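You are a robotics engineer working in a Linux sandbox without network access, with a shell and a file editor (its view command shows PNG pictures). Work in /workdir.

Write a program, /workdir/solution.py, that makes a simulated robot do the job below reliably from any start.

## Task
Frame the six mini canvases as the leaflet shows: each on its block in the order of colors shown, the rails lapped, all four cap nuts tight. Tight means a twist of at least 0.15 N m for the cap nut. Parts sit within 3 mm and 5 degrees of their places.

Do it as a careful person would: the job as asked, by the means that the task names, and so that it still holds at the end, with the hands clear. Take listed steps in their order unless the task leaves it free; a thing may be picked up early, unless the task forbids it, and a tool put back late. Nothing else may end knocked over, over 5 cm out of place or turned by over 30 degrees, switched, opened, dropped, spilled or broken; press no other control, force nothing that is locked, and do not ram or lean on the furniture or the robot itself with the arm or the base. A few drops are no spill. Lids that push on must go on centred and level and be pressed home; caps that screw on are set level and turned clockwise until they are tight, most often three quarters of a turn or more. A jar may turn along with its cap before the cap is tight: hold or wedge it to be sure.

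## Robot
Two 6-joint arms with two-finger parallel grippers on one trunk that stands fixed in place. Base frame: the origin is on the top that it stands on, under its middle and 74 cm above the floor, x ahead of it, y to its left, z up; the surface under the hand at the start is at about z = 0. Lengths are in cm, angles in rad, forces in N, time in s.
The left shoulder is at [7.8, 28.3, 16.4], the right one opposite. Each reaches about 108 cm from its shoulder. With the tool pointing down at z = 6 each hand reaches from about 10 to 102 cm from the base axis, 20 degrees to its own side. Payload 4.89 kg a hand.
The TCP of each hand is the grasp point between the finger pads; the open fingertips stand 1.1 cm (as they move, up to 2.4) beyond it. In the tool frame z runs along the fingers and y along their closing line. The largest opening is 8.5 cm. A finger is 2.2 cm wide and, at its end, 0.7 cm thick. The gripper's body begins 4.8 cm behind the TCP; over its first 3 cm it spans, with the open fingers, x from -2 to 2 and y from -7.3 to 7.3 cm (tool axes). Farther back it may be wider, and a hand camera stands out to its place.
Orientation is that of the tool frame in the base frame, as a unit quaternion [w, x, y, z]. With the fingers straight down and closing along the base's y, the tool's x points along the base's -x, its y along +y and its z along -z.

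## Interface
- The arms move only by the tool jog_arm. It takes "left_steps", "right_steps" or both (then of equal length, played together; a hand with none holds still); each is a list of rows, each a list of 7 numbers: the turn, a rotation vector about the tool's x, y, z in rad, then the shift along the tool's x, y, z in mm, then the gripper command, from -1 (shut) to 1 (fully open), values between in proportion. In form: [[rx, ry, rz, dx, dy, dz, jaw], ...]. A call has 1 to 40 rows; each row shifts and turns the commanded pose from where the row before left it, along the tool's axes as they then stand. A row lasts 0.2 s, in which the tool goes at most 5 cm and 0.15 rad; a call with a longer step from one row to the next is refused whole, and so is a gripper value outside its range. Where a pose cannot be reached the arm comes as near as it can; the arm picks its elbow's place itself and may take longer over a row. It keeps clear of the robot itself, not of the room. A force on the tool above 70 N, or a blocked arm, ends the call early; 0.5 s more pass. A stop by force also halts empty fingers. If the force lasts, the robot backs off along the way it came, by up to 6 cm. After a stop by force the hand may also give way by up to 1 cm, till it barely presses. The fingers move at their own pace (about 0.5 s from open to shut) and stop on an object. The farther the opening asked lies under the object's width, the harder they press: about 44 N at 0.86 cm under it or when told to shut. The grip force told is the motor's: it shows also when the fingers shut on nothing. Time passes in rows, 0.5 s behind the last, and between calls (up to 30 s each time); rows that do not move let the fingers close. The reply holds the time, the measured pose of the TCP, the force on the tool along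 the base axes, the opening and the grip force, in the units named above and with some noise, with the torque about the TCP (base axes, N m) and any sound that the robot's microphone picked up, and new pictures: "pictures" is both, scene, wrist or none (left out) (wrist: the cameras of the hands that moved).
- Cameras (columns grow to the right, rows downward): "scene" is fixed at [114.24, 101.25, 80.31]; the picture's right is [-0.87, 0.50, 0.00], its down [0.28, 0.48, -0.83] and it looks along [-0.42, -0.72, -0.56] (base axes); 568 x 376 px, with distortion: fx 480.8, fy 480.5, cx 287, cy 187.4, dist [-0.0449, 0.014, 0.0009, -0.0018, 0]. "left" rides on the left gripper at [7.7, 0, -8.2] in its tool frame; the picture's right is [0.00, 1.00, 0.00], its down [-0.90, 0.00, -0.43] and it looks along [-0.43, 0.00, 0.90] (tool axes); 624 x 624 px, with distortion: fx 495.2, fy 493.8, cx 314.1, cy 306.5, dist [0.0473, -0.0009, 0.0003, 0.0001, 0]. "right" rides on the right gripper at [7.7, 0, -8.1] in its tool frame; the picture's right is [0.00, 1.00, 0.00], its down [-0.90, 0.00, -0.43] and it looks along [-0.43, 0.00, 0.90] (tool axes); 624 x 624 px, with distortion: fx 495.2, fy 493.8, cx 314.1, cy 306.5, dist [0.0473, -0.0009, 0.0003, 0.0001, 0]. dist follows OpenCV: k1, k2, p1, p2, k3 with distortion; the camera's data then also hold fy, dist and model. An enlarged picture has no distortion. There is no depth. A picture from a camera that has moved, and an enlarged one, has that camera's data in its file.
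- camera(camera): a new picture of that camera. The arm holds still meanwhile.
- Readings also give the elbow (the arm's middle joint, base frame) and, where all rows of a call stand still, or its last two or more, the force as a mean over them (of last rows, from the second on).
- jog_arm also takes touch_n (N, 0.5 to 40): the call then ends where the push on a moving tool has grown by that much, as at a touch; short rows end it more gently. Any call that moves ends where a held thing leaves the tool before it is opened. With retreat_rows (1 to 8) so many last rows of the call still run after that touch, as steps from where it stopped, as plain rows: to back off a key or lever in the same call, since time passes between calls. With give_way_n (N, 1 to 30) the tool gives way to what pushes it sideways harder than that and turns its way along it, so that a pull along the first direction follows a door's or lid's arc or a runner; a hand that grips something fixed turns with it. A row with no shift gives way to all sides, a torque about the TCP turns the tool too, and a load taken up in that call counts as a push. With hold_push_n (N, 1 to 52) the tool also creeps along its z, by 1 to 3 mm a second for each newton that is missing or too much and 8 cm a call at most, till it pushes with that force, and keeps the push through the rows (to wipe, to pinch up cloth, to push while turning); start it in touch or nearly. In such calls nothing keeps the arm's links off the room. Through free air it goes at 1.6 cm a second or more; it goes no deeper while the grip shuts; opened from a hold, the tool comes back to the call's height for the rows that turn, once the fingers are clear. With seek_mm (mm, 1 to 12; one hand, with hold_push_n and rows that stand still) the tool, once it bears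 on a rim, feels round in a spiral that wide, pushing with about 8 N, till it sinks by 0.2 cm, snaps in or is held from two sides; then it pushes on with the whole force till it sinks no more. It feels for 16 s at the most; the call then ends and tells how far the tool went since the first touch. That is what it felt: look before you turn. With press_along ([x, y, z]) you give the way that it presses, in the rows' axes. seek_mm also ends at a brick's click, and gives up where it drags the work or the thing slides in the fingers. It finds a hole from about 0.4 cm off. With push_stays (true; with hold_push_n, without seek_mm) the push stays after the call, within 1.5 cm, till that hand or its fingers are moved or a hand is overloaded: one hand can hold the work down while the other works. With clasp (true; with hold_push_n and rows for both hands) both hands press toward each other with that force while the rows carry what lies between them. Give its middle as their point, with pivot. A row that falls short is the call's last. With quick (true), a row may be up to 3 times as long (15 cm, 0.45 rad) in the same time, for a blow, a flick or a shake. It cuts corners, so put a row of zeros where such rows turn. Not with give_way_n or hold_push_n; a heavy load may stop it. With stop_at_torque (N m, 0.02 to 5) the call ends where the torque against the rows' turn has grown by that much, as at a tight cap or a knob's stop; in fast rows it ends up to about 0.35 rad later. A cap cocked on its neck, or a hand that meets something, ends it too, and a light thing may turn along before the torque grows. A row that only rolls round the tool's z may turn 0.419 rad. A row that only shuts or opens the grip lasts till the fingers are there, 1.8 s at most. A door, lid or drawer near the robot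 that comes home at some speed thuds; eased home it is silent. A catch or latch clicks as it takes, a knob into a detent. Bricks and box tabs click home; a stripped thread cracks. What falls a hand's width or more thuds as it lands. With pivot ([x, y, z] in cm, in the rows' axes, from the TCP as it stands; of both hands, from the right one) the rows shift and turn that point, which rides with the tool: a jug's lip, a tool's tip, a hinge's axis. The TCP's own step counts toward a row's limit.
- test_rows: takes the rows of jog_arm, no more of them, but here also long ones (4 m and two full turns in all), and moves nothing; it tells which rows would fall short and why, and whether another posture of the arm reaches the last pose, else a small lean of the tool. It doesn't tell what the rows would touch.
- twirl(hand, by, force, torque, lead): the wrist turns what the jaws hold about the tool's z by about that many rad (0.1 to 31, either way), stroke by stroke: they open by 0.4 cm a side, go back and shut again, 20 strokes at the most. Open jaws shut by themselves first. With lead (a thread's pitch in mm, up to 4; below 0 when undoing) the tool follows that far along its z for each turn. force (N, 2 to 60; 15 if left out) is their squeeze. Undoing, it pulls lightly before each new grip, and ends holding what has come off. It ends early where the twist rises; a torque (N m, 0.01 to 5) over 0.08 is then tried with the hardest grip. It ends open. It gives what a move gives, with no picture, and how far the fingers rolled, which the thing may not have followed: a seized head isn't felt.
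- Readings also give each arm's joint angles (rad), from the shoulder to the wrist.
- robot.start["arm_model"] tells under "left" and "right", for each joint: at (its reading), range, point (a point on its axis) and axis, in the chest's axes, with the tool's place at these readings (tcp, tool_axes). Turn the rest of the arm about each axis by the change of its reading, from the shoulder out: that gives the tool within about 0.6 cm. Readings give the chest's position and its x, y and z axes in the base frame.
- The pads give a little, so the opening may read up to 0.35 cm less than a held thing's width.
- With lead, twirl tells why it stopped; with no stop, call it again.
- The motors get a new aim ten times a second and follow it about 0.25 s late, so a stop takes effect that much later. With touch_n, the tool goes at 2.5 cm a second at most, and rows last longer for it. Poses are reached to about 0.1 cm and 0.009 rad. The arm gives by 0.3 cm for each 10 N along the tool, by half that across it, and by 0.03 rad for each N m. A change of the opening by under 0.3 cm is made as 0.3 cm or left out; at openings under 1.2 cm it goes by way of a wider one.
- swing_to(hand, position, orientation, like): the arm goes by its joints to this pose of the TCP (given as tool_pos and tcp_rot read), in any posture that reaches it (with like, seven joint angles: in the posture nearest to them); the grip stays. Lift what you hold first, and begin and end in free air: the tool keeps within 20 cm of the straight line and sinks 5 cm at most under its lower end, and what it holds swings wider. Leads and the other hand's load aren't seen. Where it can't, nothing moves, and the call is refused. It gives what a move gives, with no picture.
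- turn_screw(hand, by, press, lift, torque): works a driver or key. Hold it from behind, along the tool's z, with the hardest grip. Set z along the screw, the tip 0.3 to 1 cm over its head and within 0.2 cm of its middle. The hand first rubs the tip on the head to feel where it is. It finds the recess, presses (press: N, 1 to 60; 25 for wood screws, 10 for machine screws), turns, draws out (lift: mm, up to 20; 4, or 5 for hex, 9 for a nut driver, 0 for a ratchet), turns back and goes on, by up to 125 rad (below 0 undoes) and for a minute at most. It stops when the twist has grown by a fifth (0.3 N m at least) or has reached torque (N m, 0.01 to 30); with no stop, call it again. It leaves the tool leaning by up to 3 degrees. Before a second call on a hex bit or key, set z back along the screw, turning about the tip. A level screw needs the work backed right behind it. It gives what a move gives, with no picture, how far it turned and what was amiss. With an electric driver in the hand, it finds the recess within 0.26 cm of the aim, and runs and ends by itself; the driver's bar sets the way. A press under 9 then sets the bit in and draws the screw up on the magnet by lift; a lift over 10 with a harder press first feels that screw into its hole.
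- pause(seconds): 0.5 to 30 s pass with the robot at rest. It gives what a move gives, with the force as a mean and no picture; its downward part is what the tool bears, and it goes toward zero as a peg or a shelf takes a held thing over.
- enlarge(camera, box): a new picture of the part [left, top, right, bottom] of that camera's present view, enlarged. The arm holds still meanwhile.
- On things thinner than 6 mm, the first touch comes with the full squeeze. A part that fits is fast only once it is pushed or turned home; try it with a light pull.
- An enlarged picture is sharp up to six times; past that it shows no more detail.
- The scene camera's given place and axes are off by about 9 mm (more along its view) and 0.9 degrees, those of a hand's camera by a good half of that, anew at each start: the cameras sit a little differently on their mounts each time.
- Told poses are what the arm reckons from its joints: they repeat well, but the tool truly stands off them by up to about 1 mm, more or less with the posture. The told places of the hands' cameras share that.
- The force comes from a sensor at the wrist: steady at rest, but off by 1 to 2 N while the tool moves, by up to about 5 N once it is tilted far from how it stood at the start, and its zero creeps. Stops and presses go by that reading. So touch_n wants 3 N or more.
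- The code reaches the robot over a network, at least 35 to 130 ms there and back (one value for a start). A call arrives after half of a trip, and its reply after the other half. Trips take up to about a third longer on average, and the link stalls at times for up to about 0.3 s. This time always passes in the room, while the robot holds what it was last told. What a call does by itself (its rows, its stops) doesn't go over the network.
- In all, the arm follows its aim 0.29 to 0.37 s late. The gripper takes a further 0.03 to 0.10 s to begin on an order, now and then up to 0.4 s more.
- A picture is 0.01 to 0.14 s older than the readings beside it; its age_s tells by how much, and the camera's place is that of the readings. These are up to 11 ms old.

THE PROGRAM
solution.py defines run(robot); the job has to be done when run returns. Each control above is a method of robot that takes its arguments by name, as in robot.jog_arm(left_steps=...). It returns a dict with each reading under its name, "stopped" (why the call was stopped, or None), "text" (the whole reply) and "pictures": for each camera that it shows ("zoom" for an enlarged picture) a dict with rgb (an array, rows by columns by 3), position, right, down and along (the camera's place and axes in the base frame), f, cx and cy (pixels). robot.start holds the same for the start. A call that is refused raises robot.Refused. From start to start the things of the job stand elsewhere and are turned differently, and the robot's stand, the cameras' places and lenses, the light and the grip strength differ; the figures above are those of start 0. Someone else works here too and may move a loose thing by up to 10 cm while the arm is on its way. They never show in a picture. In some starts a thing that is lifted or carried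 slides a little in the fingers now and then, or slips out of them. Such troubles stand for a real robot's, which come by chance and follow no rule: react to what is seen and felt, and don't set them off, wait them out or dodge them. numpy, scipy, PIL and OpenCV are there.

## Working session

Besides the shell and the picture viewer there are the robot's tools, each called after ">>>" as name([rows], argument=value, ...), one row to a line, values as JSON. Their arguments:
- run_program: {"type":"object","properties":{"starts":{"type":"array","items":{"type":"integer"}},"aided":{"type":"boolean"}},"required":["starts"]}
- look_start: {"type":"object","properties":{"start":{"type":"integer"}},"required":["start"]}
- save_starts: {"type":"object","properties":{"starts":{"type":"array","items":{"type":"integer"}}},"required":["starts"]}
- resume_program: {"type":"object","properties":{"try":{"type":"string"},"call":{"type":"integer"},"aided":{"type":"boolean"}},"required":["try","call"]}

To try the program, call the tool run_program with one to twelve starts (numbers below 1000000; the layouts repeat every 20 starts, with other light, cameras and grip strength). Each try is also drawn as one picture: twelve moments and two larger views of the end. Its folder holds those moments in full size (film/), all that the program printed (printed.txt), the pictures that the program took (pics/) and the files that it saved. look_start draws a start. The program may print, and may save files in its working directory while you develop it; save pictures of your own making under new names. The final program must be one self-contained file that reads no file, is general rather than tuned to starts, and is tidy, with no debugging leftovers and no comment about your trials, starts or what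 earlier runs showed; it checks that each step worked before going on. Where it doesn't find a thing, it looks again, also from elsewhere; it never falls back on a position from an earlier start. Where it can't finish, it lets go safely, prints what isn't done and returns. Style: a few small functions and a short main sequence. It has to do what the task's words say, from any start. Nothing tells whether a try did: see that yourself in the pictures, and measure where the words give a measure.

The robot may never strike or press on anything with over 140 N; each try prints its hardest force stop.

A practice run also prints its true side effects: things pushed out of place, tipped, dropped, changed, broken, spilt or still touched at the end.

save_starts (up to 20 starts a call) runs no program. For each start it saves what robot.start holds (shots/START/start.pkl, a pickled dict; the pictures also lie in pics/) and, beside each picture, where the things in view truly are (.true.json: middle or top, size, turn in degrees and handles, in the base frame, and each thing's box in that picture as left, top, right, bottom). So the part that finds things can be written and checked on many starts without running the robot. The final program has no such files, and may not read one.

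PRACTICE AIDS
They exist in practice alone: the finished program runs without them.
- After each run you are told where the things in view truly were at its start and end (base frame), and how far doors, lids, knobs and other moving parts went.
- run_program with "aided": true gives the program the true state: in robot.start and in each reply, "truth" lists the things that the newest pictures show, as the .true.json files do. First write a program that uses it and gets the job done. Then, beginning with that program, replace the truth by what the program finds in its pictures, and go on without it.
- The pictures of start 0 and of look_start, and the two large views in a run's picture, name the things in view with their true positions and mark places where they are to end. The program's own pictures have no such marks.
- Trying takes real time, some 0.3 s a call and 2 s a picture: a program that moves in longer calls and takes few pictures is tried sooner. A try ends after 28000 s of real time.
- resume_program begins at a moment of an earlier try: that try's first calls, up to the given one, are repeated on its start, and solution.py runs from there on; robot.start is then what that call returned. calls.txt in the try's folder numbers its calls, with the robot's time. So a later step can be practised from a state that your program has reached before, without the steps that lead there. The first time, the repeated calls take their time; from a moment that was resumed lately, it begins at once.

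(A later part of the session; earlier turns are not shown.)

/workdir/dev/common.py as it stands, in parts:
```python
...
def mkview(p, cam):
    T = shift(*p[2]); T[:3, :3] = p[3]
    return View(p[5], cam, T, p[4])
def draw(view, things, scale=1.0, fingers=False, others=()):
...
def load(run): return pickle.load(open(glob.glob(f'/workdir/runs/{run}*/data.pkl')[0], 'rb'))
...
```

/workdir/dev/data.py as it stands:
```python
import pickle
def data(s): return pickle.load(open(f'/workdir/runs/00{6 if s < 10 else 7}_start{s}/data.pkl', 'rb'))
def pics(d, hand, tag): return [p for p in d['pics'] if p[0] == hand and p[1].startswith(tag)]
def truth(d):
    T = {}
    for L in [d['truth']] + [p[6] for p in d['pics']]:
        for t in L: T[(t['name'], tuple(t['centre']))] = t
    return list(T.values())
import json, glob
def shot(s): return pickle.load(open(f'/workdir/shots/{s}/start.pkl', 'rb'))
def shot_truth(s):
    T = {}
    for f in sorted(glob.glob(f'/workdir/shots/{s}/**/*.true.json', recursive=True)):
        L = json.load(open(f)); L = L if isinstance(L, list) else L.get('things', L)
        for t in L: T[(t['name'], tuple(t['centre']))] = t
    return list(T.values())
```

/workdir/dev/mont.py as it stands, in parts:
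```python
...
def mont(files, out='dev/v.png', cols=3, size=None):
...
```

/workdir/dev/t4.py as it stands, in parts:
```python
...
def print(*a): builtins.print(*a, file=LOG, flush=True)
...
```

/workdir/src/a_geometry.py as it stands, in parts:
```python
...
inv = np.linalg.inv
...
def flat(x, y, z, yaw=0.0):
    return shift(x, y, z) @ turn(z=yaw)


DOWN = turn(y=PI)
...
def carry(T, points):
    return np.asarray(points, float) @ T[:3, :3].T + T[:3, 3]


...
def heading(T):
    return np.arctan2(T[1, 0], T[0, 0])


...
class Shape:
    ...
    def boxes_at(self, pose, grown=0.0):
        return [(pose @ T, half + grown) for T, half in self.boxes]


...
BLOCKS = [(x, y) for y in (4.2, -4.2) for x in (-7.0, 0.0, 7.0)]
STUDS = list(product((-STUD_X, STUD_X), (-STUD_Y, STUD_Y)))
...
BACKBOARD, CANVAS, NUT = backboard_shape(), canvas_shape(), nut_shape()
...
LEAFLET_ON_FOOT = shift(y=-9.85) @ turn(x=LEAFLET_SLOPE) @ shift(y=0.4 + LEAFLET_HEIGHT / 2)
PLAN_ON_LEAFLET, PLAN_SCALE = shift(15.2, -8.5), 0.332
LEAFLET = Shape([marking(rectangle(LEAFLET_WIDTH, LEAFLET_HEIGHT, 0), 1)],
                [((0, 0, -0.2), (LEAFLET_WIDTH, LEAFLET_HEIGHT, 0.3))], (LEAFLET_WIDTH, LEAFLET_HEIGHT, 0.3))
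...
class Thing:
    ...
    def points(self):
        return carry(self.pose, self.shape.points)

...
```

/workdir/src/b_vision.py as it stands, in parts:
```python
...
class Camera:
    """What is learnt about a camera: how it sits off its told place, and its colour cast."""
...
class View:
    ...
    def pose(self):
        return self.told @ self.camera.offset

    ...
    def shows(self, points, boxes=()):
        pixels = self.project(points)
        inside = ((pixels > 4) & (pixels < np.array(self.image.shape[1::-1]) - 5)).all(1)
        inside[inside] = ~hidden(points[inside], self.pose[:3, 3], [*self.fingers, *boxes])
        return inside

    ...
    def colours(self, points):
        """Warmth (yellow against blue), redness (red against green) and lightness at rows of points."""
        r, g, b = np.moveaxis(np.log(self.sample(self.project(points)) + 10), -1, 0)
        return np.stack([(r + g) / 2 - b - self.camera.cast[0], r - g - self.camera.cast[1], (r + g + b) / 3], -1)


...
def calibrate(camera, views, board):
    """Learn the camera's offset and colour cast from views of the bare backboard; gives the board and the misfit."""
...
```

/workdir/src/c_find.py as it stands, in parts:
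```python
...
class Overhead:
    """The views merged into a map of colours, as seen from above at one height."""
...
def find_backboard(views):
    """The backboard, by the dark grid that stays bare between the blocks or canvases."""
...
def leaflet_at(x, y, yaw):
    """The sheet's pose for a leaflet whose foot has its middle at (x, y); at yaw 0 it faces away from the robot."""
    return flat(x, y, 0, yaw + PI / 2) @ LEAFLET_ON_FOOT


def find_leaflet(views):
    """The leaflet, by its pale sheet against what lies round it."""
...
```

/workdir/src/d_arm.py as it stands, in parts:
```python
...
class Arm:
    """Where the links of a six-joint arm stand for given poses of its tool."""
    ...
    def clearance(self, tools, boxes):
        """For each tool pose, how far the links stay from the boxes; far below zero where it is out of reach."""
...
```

```bash
cd /workdir && cat >> src/c_find.py <<'E'


def read_plan(leaflet, views):
    """The colour that the leaflet's view from above shows for each block."""
    patch = np.array([(x, y, 0) for x in np.linspace(-1.4, 1.4, 5) for y in np.linspace(-2.2, 2.2, 7)])
    cells = [carry(leaflet.pose @ PLAN_ON_LEAFLET, PLAN_SCALE * (patch + [x, y, 0])) for x, y in BLOCKS]
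    return [colour_at(cell, views) for cell in cells]


def colour_at(points, views, boxes=()):
    """The middling warmth, redness and lightness at those of the points that the views show."""
    seen = np.concatenate([view.colours(points[None])[0, view.shows(points, boxes)] for view in views])
    return np.median(seen, axis=0) if len(seen) else np.zeros(3)
E
cd dev && cat > survey.py <<'E'
from common import *
RUNS = {s: glob.glob(f'/workdir/runs/01[789]_start{s}')[0] for s in range(20, 40) if s != 34}; RUNS[34] = '/workdir/runs/015_start34'
CAL = pickle.load(open('/workdir/dev/cal2.pkl', 'rb')) if os.path.exists('/workdir/dev/cal2.pkl') else {}
class S: pass
def survey(s):
    d = pickle.load(open(RUNS[s] + '/data.pkl', 'rb')); o = S(); o.cam = {h: Camera() for h in ('left', 'right')}
    P = d['pics'][:19] if s == 34 else d['pics']
    mk = lambda tag, hands=('left', 'right'): [mkview(p, o.cam[p[0]]) for p in P if p[1] == tag and p[0] in hands]
    o.leaf, o.zone = mk('leaf'), mk('zone'); o.truth = truth(data(s - 20))
    if s not in CAL:
        b = find_backboard(o.zone)
        for h in ('right', 'left'): b, _ = calibrate(o.cam[h], mk('cal', (h,)), b)
        CAL[s] = ({h: (c.offset, c.cast) for h, c in o.cam.items()}, b.pose, find_leaflet(o.leaf).pose); pickle.dump(CAL, open('/workdir/dev/cal2.pkl', 'wb'))
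    for h, c in o.cam.items(): c.offset, c.cast = CAL[s][0][h]
    o.board = Thing('backboard', BACKBOARD, CAL[s][1], 1.); o.leaflet = Thing('leaflet', LEAFLET, CAL[s][2])
    return o
E
cat > t1.py <<'E'
from survey import *
ims=[]
for s in range(20,40):
    o=survey(s); f=find_leaflet(o.leaf); P=f.pose@inv(LEAFLET_ON_FOOT)
    c=np.array(read_plan(f,o.leaf))
    print(s,f'{f.score:.2f}',P[:2,3].round(1),round(np.degrees(heading(P))),'hue',np.degrees(np.arctan2(c[:,0],c[:,1])).round(),'sat',np.hypot(c[:,0],c[:,1]).round(1))
    if s in (27,29,31,33,37,39): ims.append(draw(o.leaf[0],[f]))
mont(ims,'v.png',3,500)
E
python3 t1.py
```

```text
20 0.96 [24.   3.6] 101 hue [ -41.    8.   58.   80. -162. -118.] sat [0.4 0.6 1.  1.  0.7 0.5]
21 0.97 [20.   6.6] 88 hue [ -38.    9.   57.   80. -163. -118.] sat [0.4 0.7 1.1 1.1 0.7 0.5]
22 0.99 [ 23.4 -10. ] 81 hue [ -43.    6.   58.   81. -162. -118.] sat [0.4 0.7 1.  1.  0.7 0.5]
23 0.98 [22.4  0.2] 94 hue [ -41.    7.   57.   81. -161. -118.] sat [0.4 0.7 1.  1.1 0.7 0.6]
24 0.98 [25.4 10. ] 90 hue [ -41.    8.   57.   81. -163. -118.] sat [0.4 0.7 1.  1.1 0.7 0.5]
25 0.99 [25.7 -2.5] 90 hue [ -41.    7.   58.   81. -162. -118.] sat [0.4 0.7 1.  1.1 0.7 0.6]
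26 0.98 [22.4 -2.2] 86 hue [ -42.    7.   58.   81. -162. -120.] sat [0.4 0.7 1.  1.1 0.7 0.6]
27 0.98 [25.1  0.3] 80 hue [ -41.    7.   58.   81. -162. -118.] sat [0.4 0.7 1.  1.1 0.8 0.6]
28 0.98 [19.3 -4.3] 82 hue [ -43.    7.   58.   81. -162. -118.] sat [0.4 0.7 1.  1.1 0.7 0.6]
29 0.96 [24.2 10.8] 77 hue [ -41.    7.   59.   81. -162. -119.] sat [0.4 0.7 1.  1.1 0.8 0.6]
30 0.91 [20.   8.8] 89 hue [ -38.   10.   57.   80. -162. -119.] sat [0.3 0.6 0.9 0.9 0.7 0.5]
31 0.97 [21.  11.6] 86 hue [ -38.   10.   58.   81. -163. -119.] sat [0.4 0.7 1.  1.  0.7 0.5]
32 0.98 [19.8 -4.6] 98 hue [ -43.    6.   59.   82. -162. -119.] sat [0.4 0.7 1.  1.1 0.8 0.6]
33 0.98 [25.3  6.4] 103 hue [ -41.    8.   57.   80. -163. -117.] sat [0.4 0.6 1.  1.  0.7 0.5]
34 0.97 [23.3 -1.9] 87 hue [ -41.    7.   58.   81. -162. -118.] sat [0.4 0.7 1.1 1.1 0.8 0.6]
35 0.99 [24.2  0.4] 88 hue [ -41.    7.   58.   81. -162. -118.] sat [0.4 0.7 1.1 1.1 0.8 0.6]
36 0.98 [21.3  1.3] 98 hue [ -40.    7.   57.   81. -162. -118.] sat [0.4 0.7 1.  1.1 0.7 0.6]
37 0.98 [19.1 -3.1] 82 hue [ -41.    8.   57.   81. -162. -119.] sat [0.4 0.7 1.1 1.1 0.8 0.6]
38 0.96 [22.6 12.8] 89 hue [ -41.    8.   57.   81. -162. -118.] sat [0.4 0.7 1.  1.  0.7 0.6]
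39 0.98 [19.7 -5.5] 86 hue [ -42.    6.   58.   81. -162. -118.] sat [0.4 0.7 1.  1.1 0.7 0.6]
```

```bash
cd /workdir/dev && cat > t1.py <<'E'
from survey import *
st=shot(1); A={h:Arm(st['arm_model'][h], st['chest position']) for h in ('left','right')}
def clr(h,pts,lf):
    P=np.array([flat(*p)@DOWN for p in pts]); return A[h].clearance(P,LEAFLET.boxes_at(lf))
for s in range(20,40):
    o=survey(s); lf=o.leaflet.pose; P=lf@inv(LEAFLET_ON_FOOT)
    can=[(*t['centre'][:2],3) for t in o.truth if 'canvas' in t['name']]; nut=[(*t['centre'][:2],3) for t in o.truth if 'nut' in t['name']]
    rail=[(t['centre'][0]-6,t['centre'][1],4) for t in o.truth if 'rail' in t['name']]
    blk=carry(o.board.pose,[(x,y,4) for x,y in BLOCKS]); stud=carry(o.board.pose,[(x,y,6.2) for x,y in STUDS]); rs=carry(o.board.pose,[(0,10.2,5),(0,-10.2,5),(12.6,0,5),(-12.6,0,5)])
    def row(l): return [clr('left',can,l).min(),clr('left',nut,l).min(),clr('left',blk,l).min(),clr('left',stud,l).min(),clr('right',rail,l).min(),clr('right',rs,l).min()]
    best=[(y,round(min(row(leaflet_at(20.5,y,0))[:4]),1),round(min(row(leaflet_at(20.5,y,0))[4:]),1)) for y in (-4,0,4)]
    print(s,P[:2,3].round().astype(int),round(np.degrees(heading(P))),'L can,nut,blk,stud R rail,seat',np.round(row(lf),1),' '.join(f'{y}:{a}/{b}' for y,a,b in best))
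E
python3 t1.py
```

```text
20 [24  4] 101 L can,nut,blk,stud R rail,seat [ 1.4 -0.2  0.3 -2.3 10.3  5. ] -4:0.9/-1.3 0:-1.8/-0.3 4:-2.1/2.5
21 [20  7] 88 L can,nut,blk,stud R rail,seat [-1.7 -3.2  2.8  0.9  9.1  4.1] -4:2.4/1.3 0:1.8/2.6 4:-1.5/3.6
22 [ 23 -10] 81 L can,nut,blk,stud R rail,seat [ 9.8 12.6  9.9  5.4 -1.7 -0.4] -4:0.4/-0.6 0:-1.1/0.7 4:-1.4/2.7
23 [22  0] 94 L can,nut,blk,stud R rail,seat [3.9 2.2 6.  1.7 6.1 1.8] -4:3.8/1.0 0:1.8/3.3 4:-1.6/3.3
24 [25 10] 90 L can,nut,blk,stud R rail,seat [ 2.1 -0.1  5.7  1.5  9.   1.3] -4:3.1/1.3 0:1.5/3.1 4:-1.1/5.6
25 [26 -3] 90 L can,nut,blk,stud R rail,seat [7.7 4.6 5.9 1.9 5.7 2.1] -4:0.1/0.0 0:-1.4/1.5 4:-2.5/4.5
26 [22 -2] 86 L can,nut,blk,stud R rail,seat [6.6 5.6 6.4 1.2 3.2 0.1] -4:3.7/-0.1 0:0.8/0.0 4:-1.0/1.9
27 [25  0] 80 L can,nut,blk,stud R rail,seat [ 6.5  4.7  3.9 -1.1  5.8 -1.6] -4:-0.7/-4.4 0:-4.3/-2.9 4:-4.8/-0.9
28 [19 -4] 82 L can,nut,blk,stud R rail,seat [ 7.4  5.8  4.9  1.3 -0.5 -2.6] -4:0.9/0.2 0:-0.8/1.3 4:-0.9/4.0
29 [24 11] 77 L can,nut,blk,stud R rail,seat [ 3.9  0.6  4.2  0.2 15.4  9.3] -4:0.8/-2.3 0:-2.6/-1.6 4:-3.5/1.4
30 [20  9] 89 L can,nut,blk,stud R rail,seat [-2.3 -3.9  2.  -0.5  9.5  7.6] -4:1.8/0.4 0:-0.2/1.4 4:-1.0/3.9
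31 [21 12] 86 L can,nut,blk,stud R rail,seat [-1.2 -2.3  2.4  0.3 14.9  8.9] -4:1.3/0.0 0:-0.1/1.3 4:-1.5/3.4
32 [20 -5] 98 L can,nut,blk,stud R rail,seat [7.6 7.1 6.  3.6 2.1 3.5] -4:3.8/0.8 0:2.2/3.0 4:-1.0/5.4
33 [25  6] 103 L can,nut,blk,stud R rail,seat [-0.7 -2.2  2.   0.3  8.2  5. ] -4:2.7/0.1 0:0.4/0.7 4:-1.8/3.0
34 [23 -2] 87 L can,nut,blk,stud R rail,seat [5.8 5.3 5.1 1.7 3.6 1. ] -4:1.3/-0.4 0:-1.1/0.6 4:-1.4/3.3
35 [24  0] 88 L can,nut,blk,stud R rail,seat [5.2 4.  6.7 2.4 5.8 2.4] -4:3.4/0.4 0:1.7/2.9 4:-0.8/5.4
36 [21  1] 98 L can,nut,blk,stud R rail,seat [2.5 2.  3.  0.4 6.8 3.3] -4:3.4/0.8 0:1.7/3.5 4:-1.3/4.5
37 [19 -3] 82 L can,nut,blk,stud R rail,seat [ 6.4  4.9  6.4  3.2  0.4 -0.5] -4:3.0/1.0 0:1.6/3.2 4:-1.2/5.7
38 [23 13] 89 L can,nut,blk,stud R rail,seat [-1.4 -3.   4.   1.6 11.9  7.6] -4:2.6/0.3 0:0.3/1.0 4:-1.1/3.3
39 [20 -6] 86 L can,nut,blk,stud R rail,seat [ 8.5  7.1  6.7  2.1 -1.7  1.5] -4:2.6/0.4 0:2.2/2.5 4:-0.9/2.5
```

```bash
cd /workdir/dev && cat > t1.py <<'E'
from survey import *
ims=[]
for s in (23,36,27):
    o=survey(s); t0=time.time(); top=Overhead(o.zone,2.3); print(time.time()-t0)
    w,r,l=top.colours.transpose(2,0,1)
    g=lambda a,lo,hi: cv2.applyColorMap(np.clip((a-lo)/(hi-lo)*255,0,255).astype(np.uint8),cv2.COLORMAP_TURBO)
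    ims+=[g(w,0,1.3),g(r-.45*w,-.3,.3),g(l,3.5,5.5)]
mont([cv2.resize(i[20:235,20:470],None,fx=1.4,fy=1.4) for i in ims],'v.png',3)
E
python3 t1.py
```

```text
0.5840134620666504
0.49520230293273926
0.4905414581298828
```

View /workdir/dev/v.png

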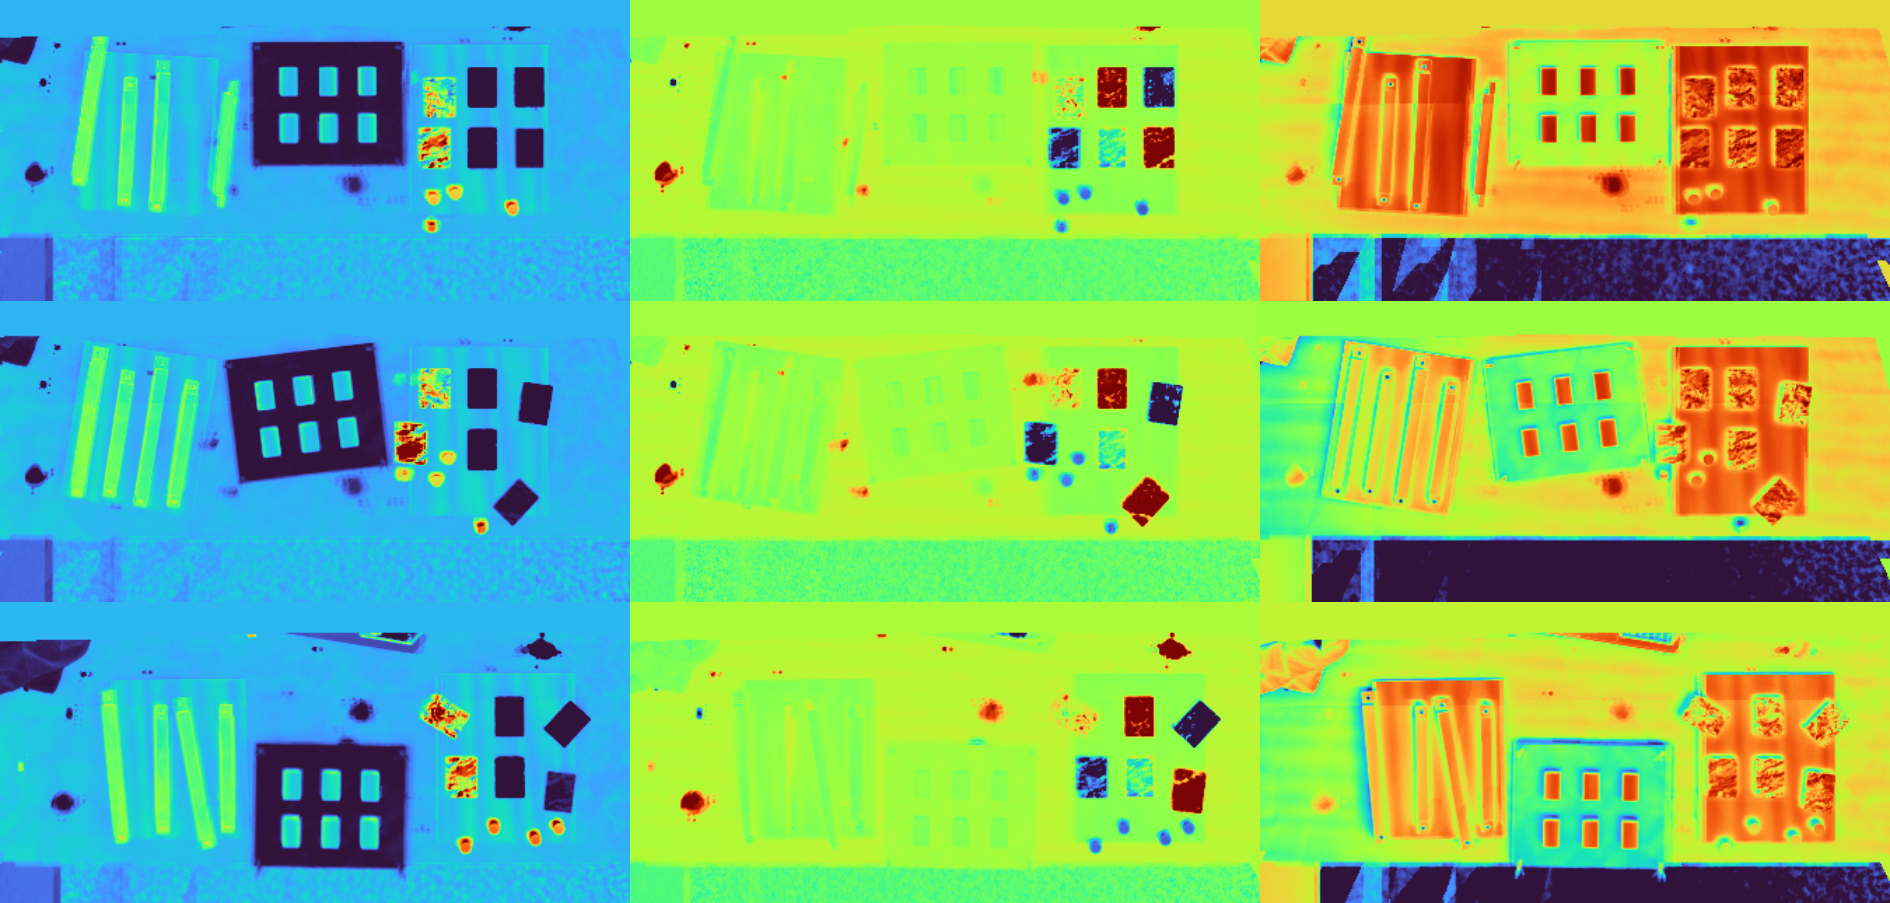

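```bash
cd /workdir && ls src dev && wc -l src/* && cat src/a_geometry.py
```

```text
dev:
build.sh
cal.pkl
cal2.pkl
common.py
data.py
devlib.py
e1.py
e2.py
e3.py
e4.py
leaf.py
lib0.py
meas.py
mont.py
mount0R.npy
scenes0.png
scenes1.png
scenes2.png
scenes3.png
seed.py
survey.py
t1.py
t2.py
t3.py
t4.py
t_arm.py
t_arm2.py
t_cal.py
t_fit.py
t_plan.py
t_sym.py
tri.py
truth.txt
v.png
vis0.py

src:
a_geometry.py
b_vision.py
c_find.py
d_arm.py
e_plan.py
f_bench.py
  258 src/a_geometry.py
  191 src/b_vision.py
   88 src/c_find.py
  124 src/d_arm.py
  116 src/e_plan.py
  219 src/f_bench.py
  996 total
"""Assemble the floater frame: six canvases, four lapped rails and four cap nuts.

Lengths are in cm, angles in rad. A pose is a 4 x 4 matrix in the base frame.
"""
from dataclasses import dataclass, replace
from itertools import product

import cv2
import numpy as np
from scipy import ndimage
from scipy.optimize import least_squares, linear_sum_assignment
from scipy.spatial.transform import Rotation

PI = np.pi
inv = np.linalg.inv


# ---------------------------------------------------------------- geometry

def shift(x=0.0, y=0.0, z=0.0):
    T = np.eye(4)
    T[:3, 3] = x, y, z
    return T


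def turn(x=0.0, y=0.0, z=0.0):
    T = np.eye(4)
    T[:3, :3] = Rotation.from_rotvec([x, y, z]).as_matrix()
    return T


def flat(x, y, z, yaw=0.0):
    return shift(x, y, z) @ turn(z=yaw)


DOWN = turn(y=PI)
CORNERS = np.array(list(product((-1, 1), repeat=3)))


def carry(T, points):
    return np.asarray(points, float) @ T[:3, :3].T + T[:3, 3]


def rotvec(T):
    return Rotation.from_matrix(T[..., :3, :3]).as_rotvec()


def unit(vectors):
    return vectors / (np.linalg.norm(vectors, axis=-1, keepdims=True) + 1e-12)


def heading(T):
    return np.arctan2(T[1, 0], T[0, 0])


def lean(T):
    """The angle between a pose's z axis and the vertical."""
    return np.arccos(np.clip(T[2, 2], -1, 1))


def gap(A, B):
    return np.linalg.norm(A[:3, 3] - B[:3, 3])


def nudged(T, step, axes=np.eye(3)):
    """T shifted by step[:3] and turned about its origin by step[3:], both along these axes."""
    out = turn(*axes @ step[3:]) @ T
    out[:3, 3] = T[:3, 3] + axes @ step[:3]
    return out


def rectangle(length, width, z, x=0.0, y=0.0):
    return np.array([[-1, -1, 0], [1, -1, 0], [1, 1, 0], [-1, 1, 0]]) * [length / 2, width / 2, 0] + [x, y, z]


def circle(radius, z, x=0.0, y=0.0, corners=20):
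    angle = np.arange(corners) * 2 * PI / corners
    return np.c_[x + radius * np.cos(angle), y + radius * np.sin(angle), np.full(corners, z)]


def distance_to_boxes(points, boxes):
    """Signed distance of each point to the nearest of the boxes, given as (pose, half sizes)."""
    poses, halves = np.array([b[0] for b in boxes]), np.array([b[1] for b in boxes])
    out = np.abs((points[None] - poses[:, None, :3, 3]) @ poses[:, :3, :3]) - halves[:, None]
    return (np.linalg.norm(np.maximum(out, 0), axis=2) + np.minimum(out.max(2), 0)).min(0)


def corners_of(boxes):
    return np.concatenate([carry(pose, CORNERS * half) for pose, half in boxes])


def hidden(points, eye, boxes):
    """Whether one of the boxes lies between each point and the eye."""
    out = np.zeros(len(points), bool)
    for pose, half in boxes:
        back = inv(pose)
        start = carry(back, points)
        way = carry(back, eye) - start + 1e-9
        a, b = (-np.array(half) - start) / way, (half - start) / way
        out |= np.maximum(np.minimum(a, b).max(1), 0) < np.minimum(np.maximum(a, b).min(1), 1)
    return out


# ---------------------------------------------------------------- the kit's shapes

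def edges_of(*rings):
    """Edges (start, end, the two faces' normals) of the solid that these stacked polygons span."""
    rings = np.array(rings, float)
    ahead = np.roll(rings, -1, 1)
    sides = np.cross(ahead[:-1] - rings[:-1], rings[1:] - rings[:-1])
    cap = np.cross(rings[0], ahead[0]).sum(0) * np.ones_like(rings[:1])
    faces = np.concatenate([-cap, sides, cap])
    faces /= np.linalg.norm(faces, axis=2, keepdims=True)
    around = np.stack([rings, ahead, faces[:-1], faces[1:]], 2)
    along = np.stack([rings[:-1], rings[1:], faces[1:-1], np.roll(faces[1:-1], 1, 1)], 2)
    return np.concatenate([around.reshape(-1, 4, 3), along.reshape(-1, 4, 3)])


def marking(ring, facing):
    """The edges of a hole or a line drawn on a face that looks up (1) or down (-1)."""
    normal = np.tile([0.0, 0.0, facing], (len(ring), 1))
    return np.stack([ring, np.roll(ring, -1, 0), normal, normal], 1)


class Shape:
    """Points along a solid's edges, for finding it in pictures, and boxes that fill it."""

    def __init__(self, edges, boxes, size, rounding=0.0):
        edges = np.concatenate(edges)
        lengths = np.linalg.norm(edges[:, 1] - edges[:, 0], axis=1)
        counts = np.maximum(1, np.round(5 * np.sqrt(lengths) - 1)).astype(int)
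        share = np.concatenate([(np.arange(n) + 0.5) / n for n in counts])[:, None]
        start, end, self.face_a, self.face_b = np.repeat(edges, counts, 0).transpose(1, 0, 2)
        self.points = start + share * (end - start)
        self.tangents = (end - start) / np.repeat(lengths, counts)[:, None]
        bend = (self.face_a * self.face_b).sum(1)
        self.crease = (bend < 0.85) | (bend > 0.9999)
        self.rounding = rounding
        self.cores = self.points - rounding * (self.face_a + self.face_b) / (1 + bend)[:, None]
        self.boxes = [(shift(*middle), np.array(sides) / 2) for middle, sides in boxes]
        self.size = np.array(size)

    def boxes_at(self, pose, grown=0.0):
        return [(pose @ T, half + grown) for T, half in self.boxes]


PLATE_TOP, BLOCK_TOP, STUD_TOP, TRAY_TOP = 1.4, 2.85, 4.3, 0.9
CANVAS_SEAT = 2.57
STUD_X, STUD_Y = 12.6, 10.2
BLOCKS = [(x, y) for y in (4.2, -4.2) for x in (-7.0, 0.0, 7.0)]
STUDS = list(product((-STUD_X, STUD_X), (-STUD_Y, STUD_Y)))
RAIL_WIDTH, RAIL_HEIGHT, HOLE_RADIUS = 2.2, 2.0, 0.38


def stud_edges(x, y, foot):
    return edges_of(*(circle(r, z, x, y, 12) for r, z in ((0.3, foot), (0.3, 4.1), (0.2, STUD_TOP))))


def backboard_shape():
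    edges = [edges_of(rectangle(27.4, 22.6, 0), rectangle(27.4, 22.6, PLATE_TOP))]
    boxes = [((0, 0, PLATE_TOP / 2), (27.4, 22.6, PLATE_TOP))]
    for x, y in BLOCKS:
        edges.append(edges_of(rectangle(2.85, 4.85, PLATE_TOP, x, y), rectangle(2.85, 4.85, 2.57, x, y),
                              rectangle(2.46, 4.46, BLOCK_TOP, x, y)))
        boxes.append(((x, y, 2.0), (2.7, 4.7, 1.4)))
    for x, y in STUDS:
        edges.append(stud_edges(x, y, PLATE_TOP))
        boxes.append(((x, y, STUD_TOP / 2), (0.45, 0.45, STUD_TOP)))
    return Shape(edges, boxes, (27.4, 22.6, STUD_TOP), 0.08)


def canvas_shape():
    """Its long side lies along x."""
    edges = [edges_of(rectangle(7, 5, -0.6), rectangle(7, 5, 0.6)), marking(rectangle(5, 3, -0.6), -1),
             marking(rectangle(6, 4, -0.6), -1)]
    return Shape(edges, [((0, 0, 0), (7, 5, 1.2))], (7, 5, 1.2), 0.15)


def rail_shape(hole_x, lap_side):
    """A rail along x whose laps are its lower (-1) or upper (1) half."""
    end, step, h = hole_x + RAIL_WIDTH / 2, hole_x - RAIL_WIDTH / 2, lap_side * RAIL_HEIGHT / 2
    outline = np.array([(-end, h), (end, h), (end, 0), (step, 0), (step, -h), (-step, -h), (-step, 0), (-end, 0)])
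    rings = [np.insert(outline[::lap_side], 1, y, axis=1) for y in (-1.088, 1.088)]
    edges = [edges_of(*rings)]
    for x in (-hole_x, hole_x):
        edges += [marking(circle(HOLE_RADIUS, z, x), facing) for z, facing in ((h, lap_side), (0, -lap_side))]
    edges.append(marking(rectangle(2 * step, 2.176, h), lap_side)[1::2])
    boxes = [((0, 0, 0), (2 * step, RAIL_WIDTH, RAIL_HEIGHT)), ((0, 0, h / 2), (2 * end, RAIL_WIDTH, abs(h)))]
    return Shape(edges, boxes, (2 * end, RAIL_WIDTH, RAIL_HEIGHT), 0.1)


def nut_shape():
    """Its thread opens downward."""
    rings = [circle(r, z) for r, z in ((0.985, -0.7), (1.06, -0.62), (1.06, 0.62), (0.985, 0.7))]
    return Shape([edges_of(*rings), marking(circle(0.35, -0.7), -1)], [((0, 0, 0), (1.5, 1.5, 1.4))], (2.1, 2.1, 1.4))


BACKBOARD, CANVAS, NUT = backboard_shape(), canvas_shape(), nut_shape()
STUD = Shape([stud_edges(0, 0, 2.4)] * 4, [((0, 0, STUD_TOP / 2), (0.45, 0.45, STUD_TOP))], (0.6, 0.6, STUD_TOP))
LONG_RAIL, SHORT_RAIL = rail_shape(STUD_X, -1), rail_shape(STUD_Y, 1)

# The leaflet's frame lies in the middle of its sheet, with x to the reader's right and y up the page.
LEAFLET_WIDTH, LEAFLET_HEIGHT, LEAFLET_SLOPE = 42.0, 30.2, np.radians(60)
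LEAFLET_ON_FOOT = shift(y=-9.85) @ turn(x=LEAFLET_SLOPE) @ shift(y=0.4 + LEAFLET_HEIGHT / 2)
PLAN_ON_LEAFLET, PLAN_SCALE = shift(15.2, -8.5), 0.332
LEAFLET = Shape([marking(rectangle(LEAFLET_WIDTH, LEAFLET_HEIGHT, 0), 1)],
                [((0, 0, -0.2), (LEAFLET_WIDTH, LEAFLET_HEIGHT, 0.3))], (LEAFLET_WIDTH, LEAFLET_HEIGHT, 0.3))


@dataclass(eq=False)
class Thing:
    name: str
    shape: Shape
    pose: np.ndarray
    score: float = 0.0
    colour: np.ndarray = None

    def boxes(self, grown=0.0):
        return self.shape.boxes_at(self.pose, grown)

    def points(self):
        return carry(self.pose, self.shape.points)

    def at(self, pose, score=None):
        return replace(self, pose=pose, score=self.score if score is None else score)


def boxes_of(things, grown=0.0):
    return [box for thing in things for box in thing.boxes(grown)]


# ---------------------------------------------------------------- the gripper's shape

CAMERA_IN_TOOL = shift(7.7, 0, -8.2) @ turn(y=-0.446) @ turn(z=PI / 2)
FULL_OPENING = 8.5


def tip_reach(opening):
    """How far the fingertips stand beyond the TCP; the fingers swing on 5.75 cm links."""
    return np.sqrt(5.75 ** 2 - (opening / 2 - 0.55) ** 2) - 3.3


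def finger_boxes(opening):
    tip, boxes = tip_reach(opening), []
    for side in (-1, 1):
        for thick, wide, start, end in ((0.75, 2.2, 0, 4), (1.25, 2.0, 0.7, 4), (1.9, 2.7, 3, 6), (3.6, 4, 4.2, 9)):
            boxes.append((shift(0, side * (opening + thick) / 2, tip - (start + end) / 2),
                          np.array([wide, thick, end - start]) / 2))
    return boxes


def gripper_boxes(opening):
    """The fingers, the body and the camera."""
    return [*finger_boxes(opening), (shift(0, 0, -12), np.array([3.8, 4.5, 4.2])), (shift(7, 0, -9.5), np.array([3.2, 2.5, 2.5]))]


def placed(pose, boxes):
    return [(pose @ T, half) for T, half in boxes]
```

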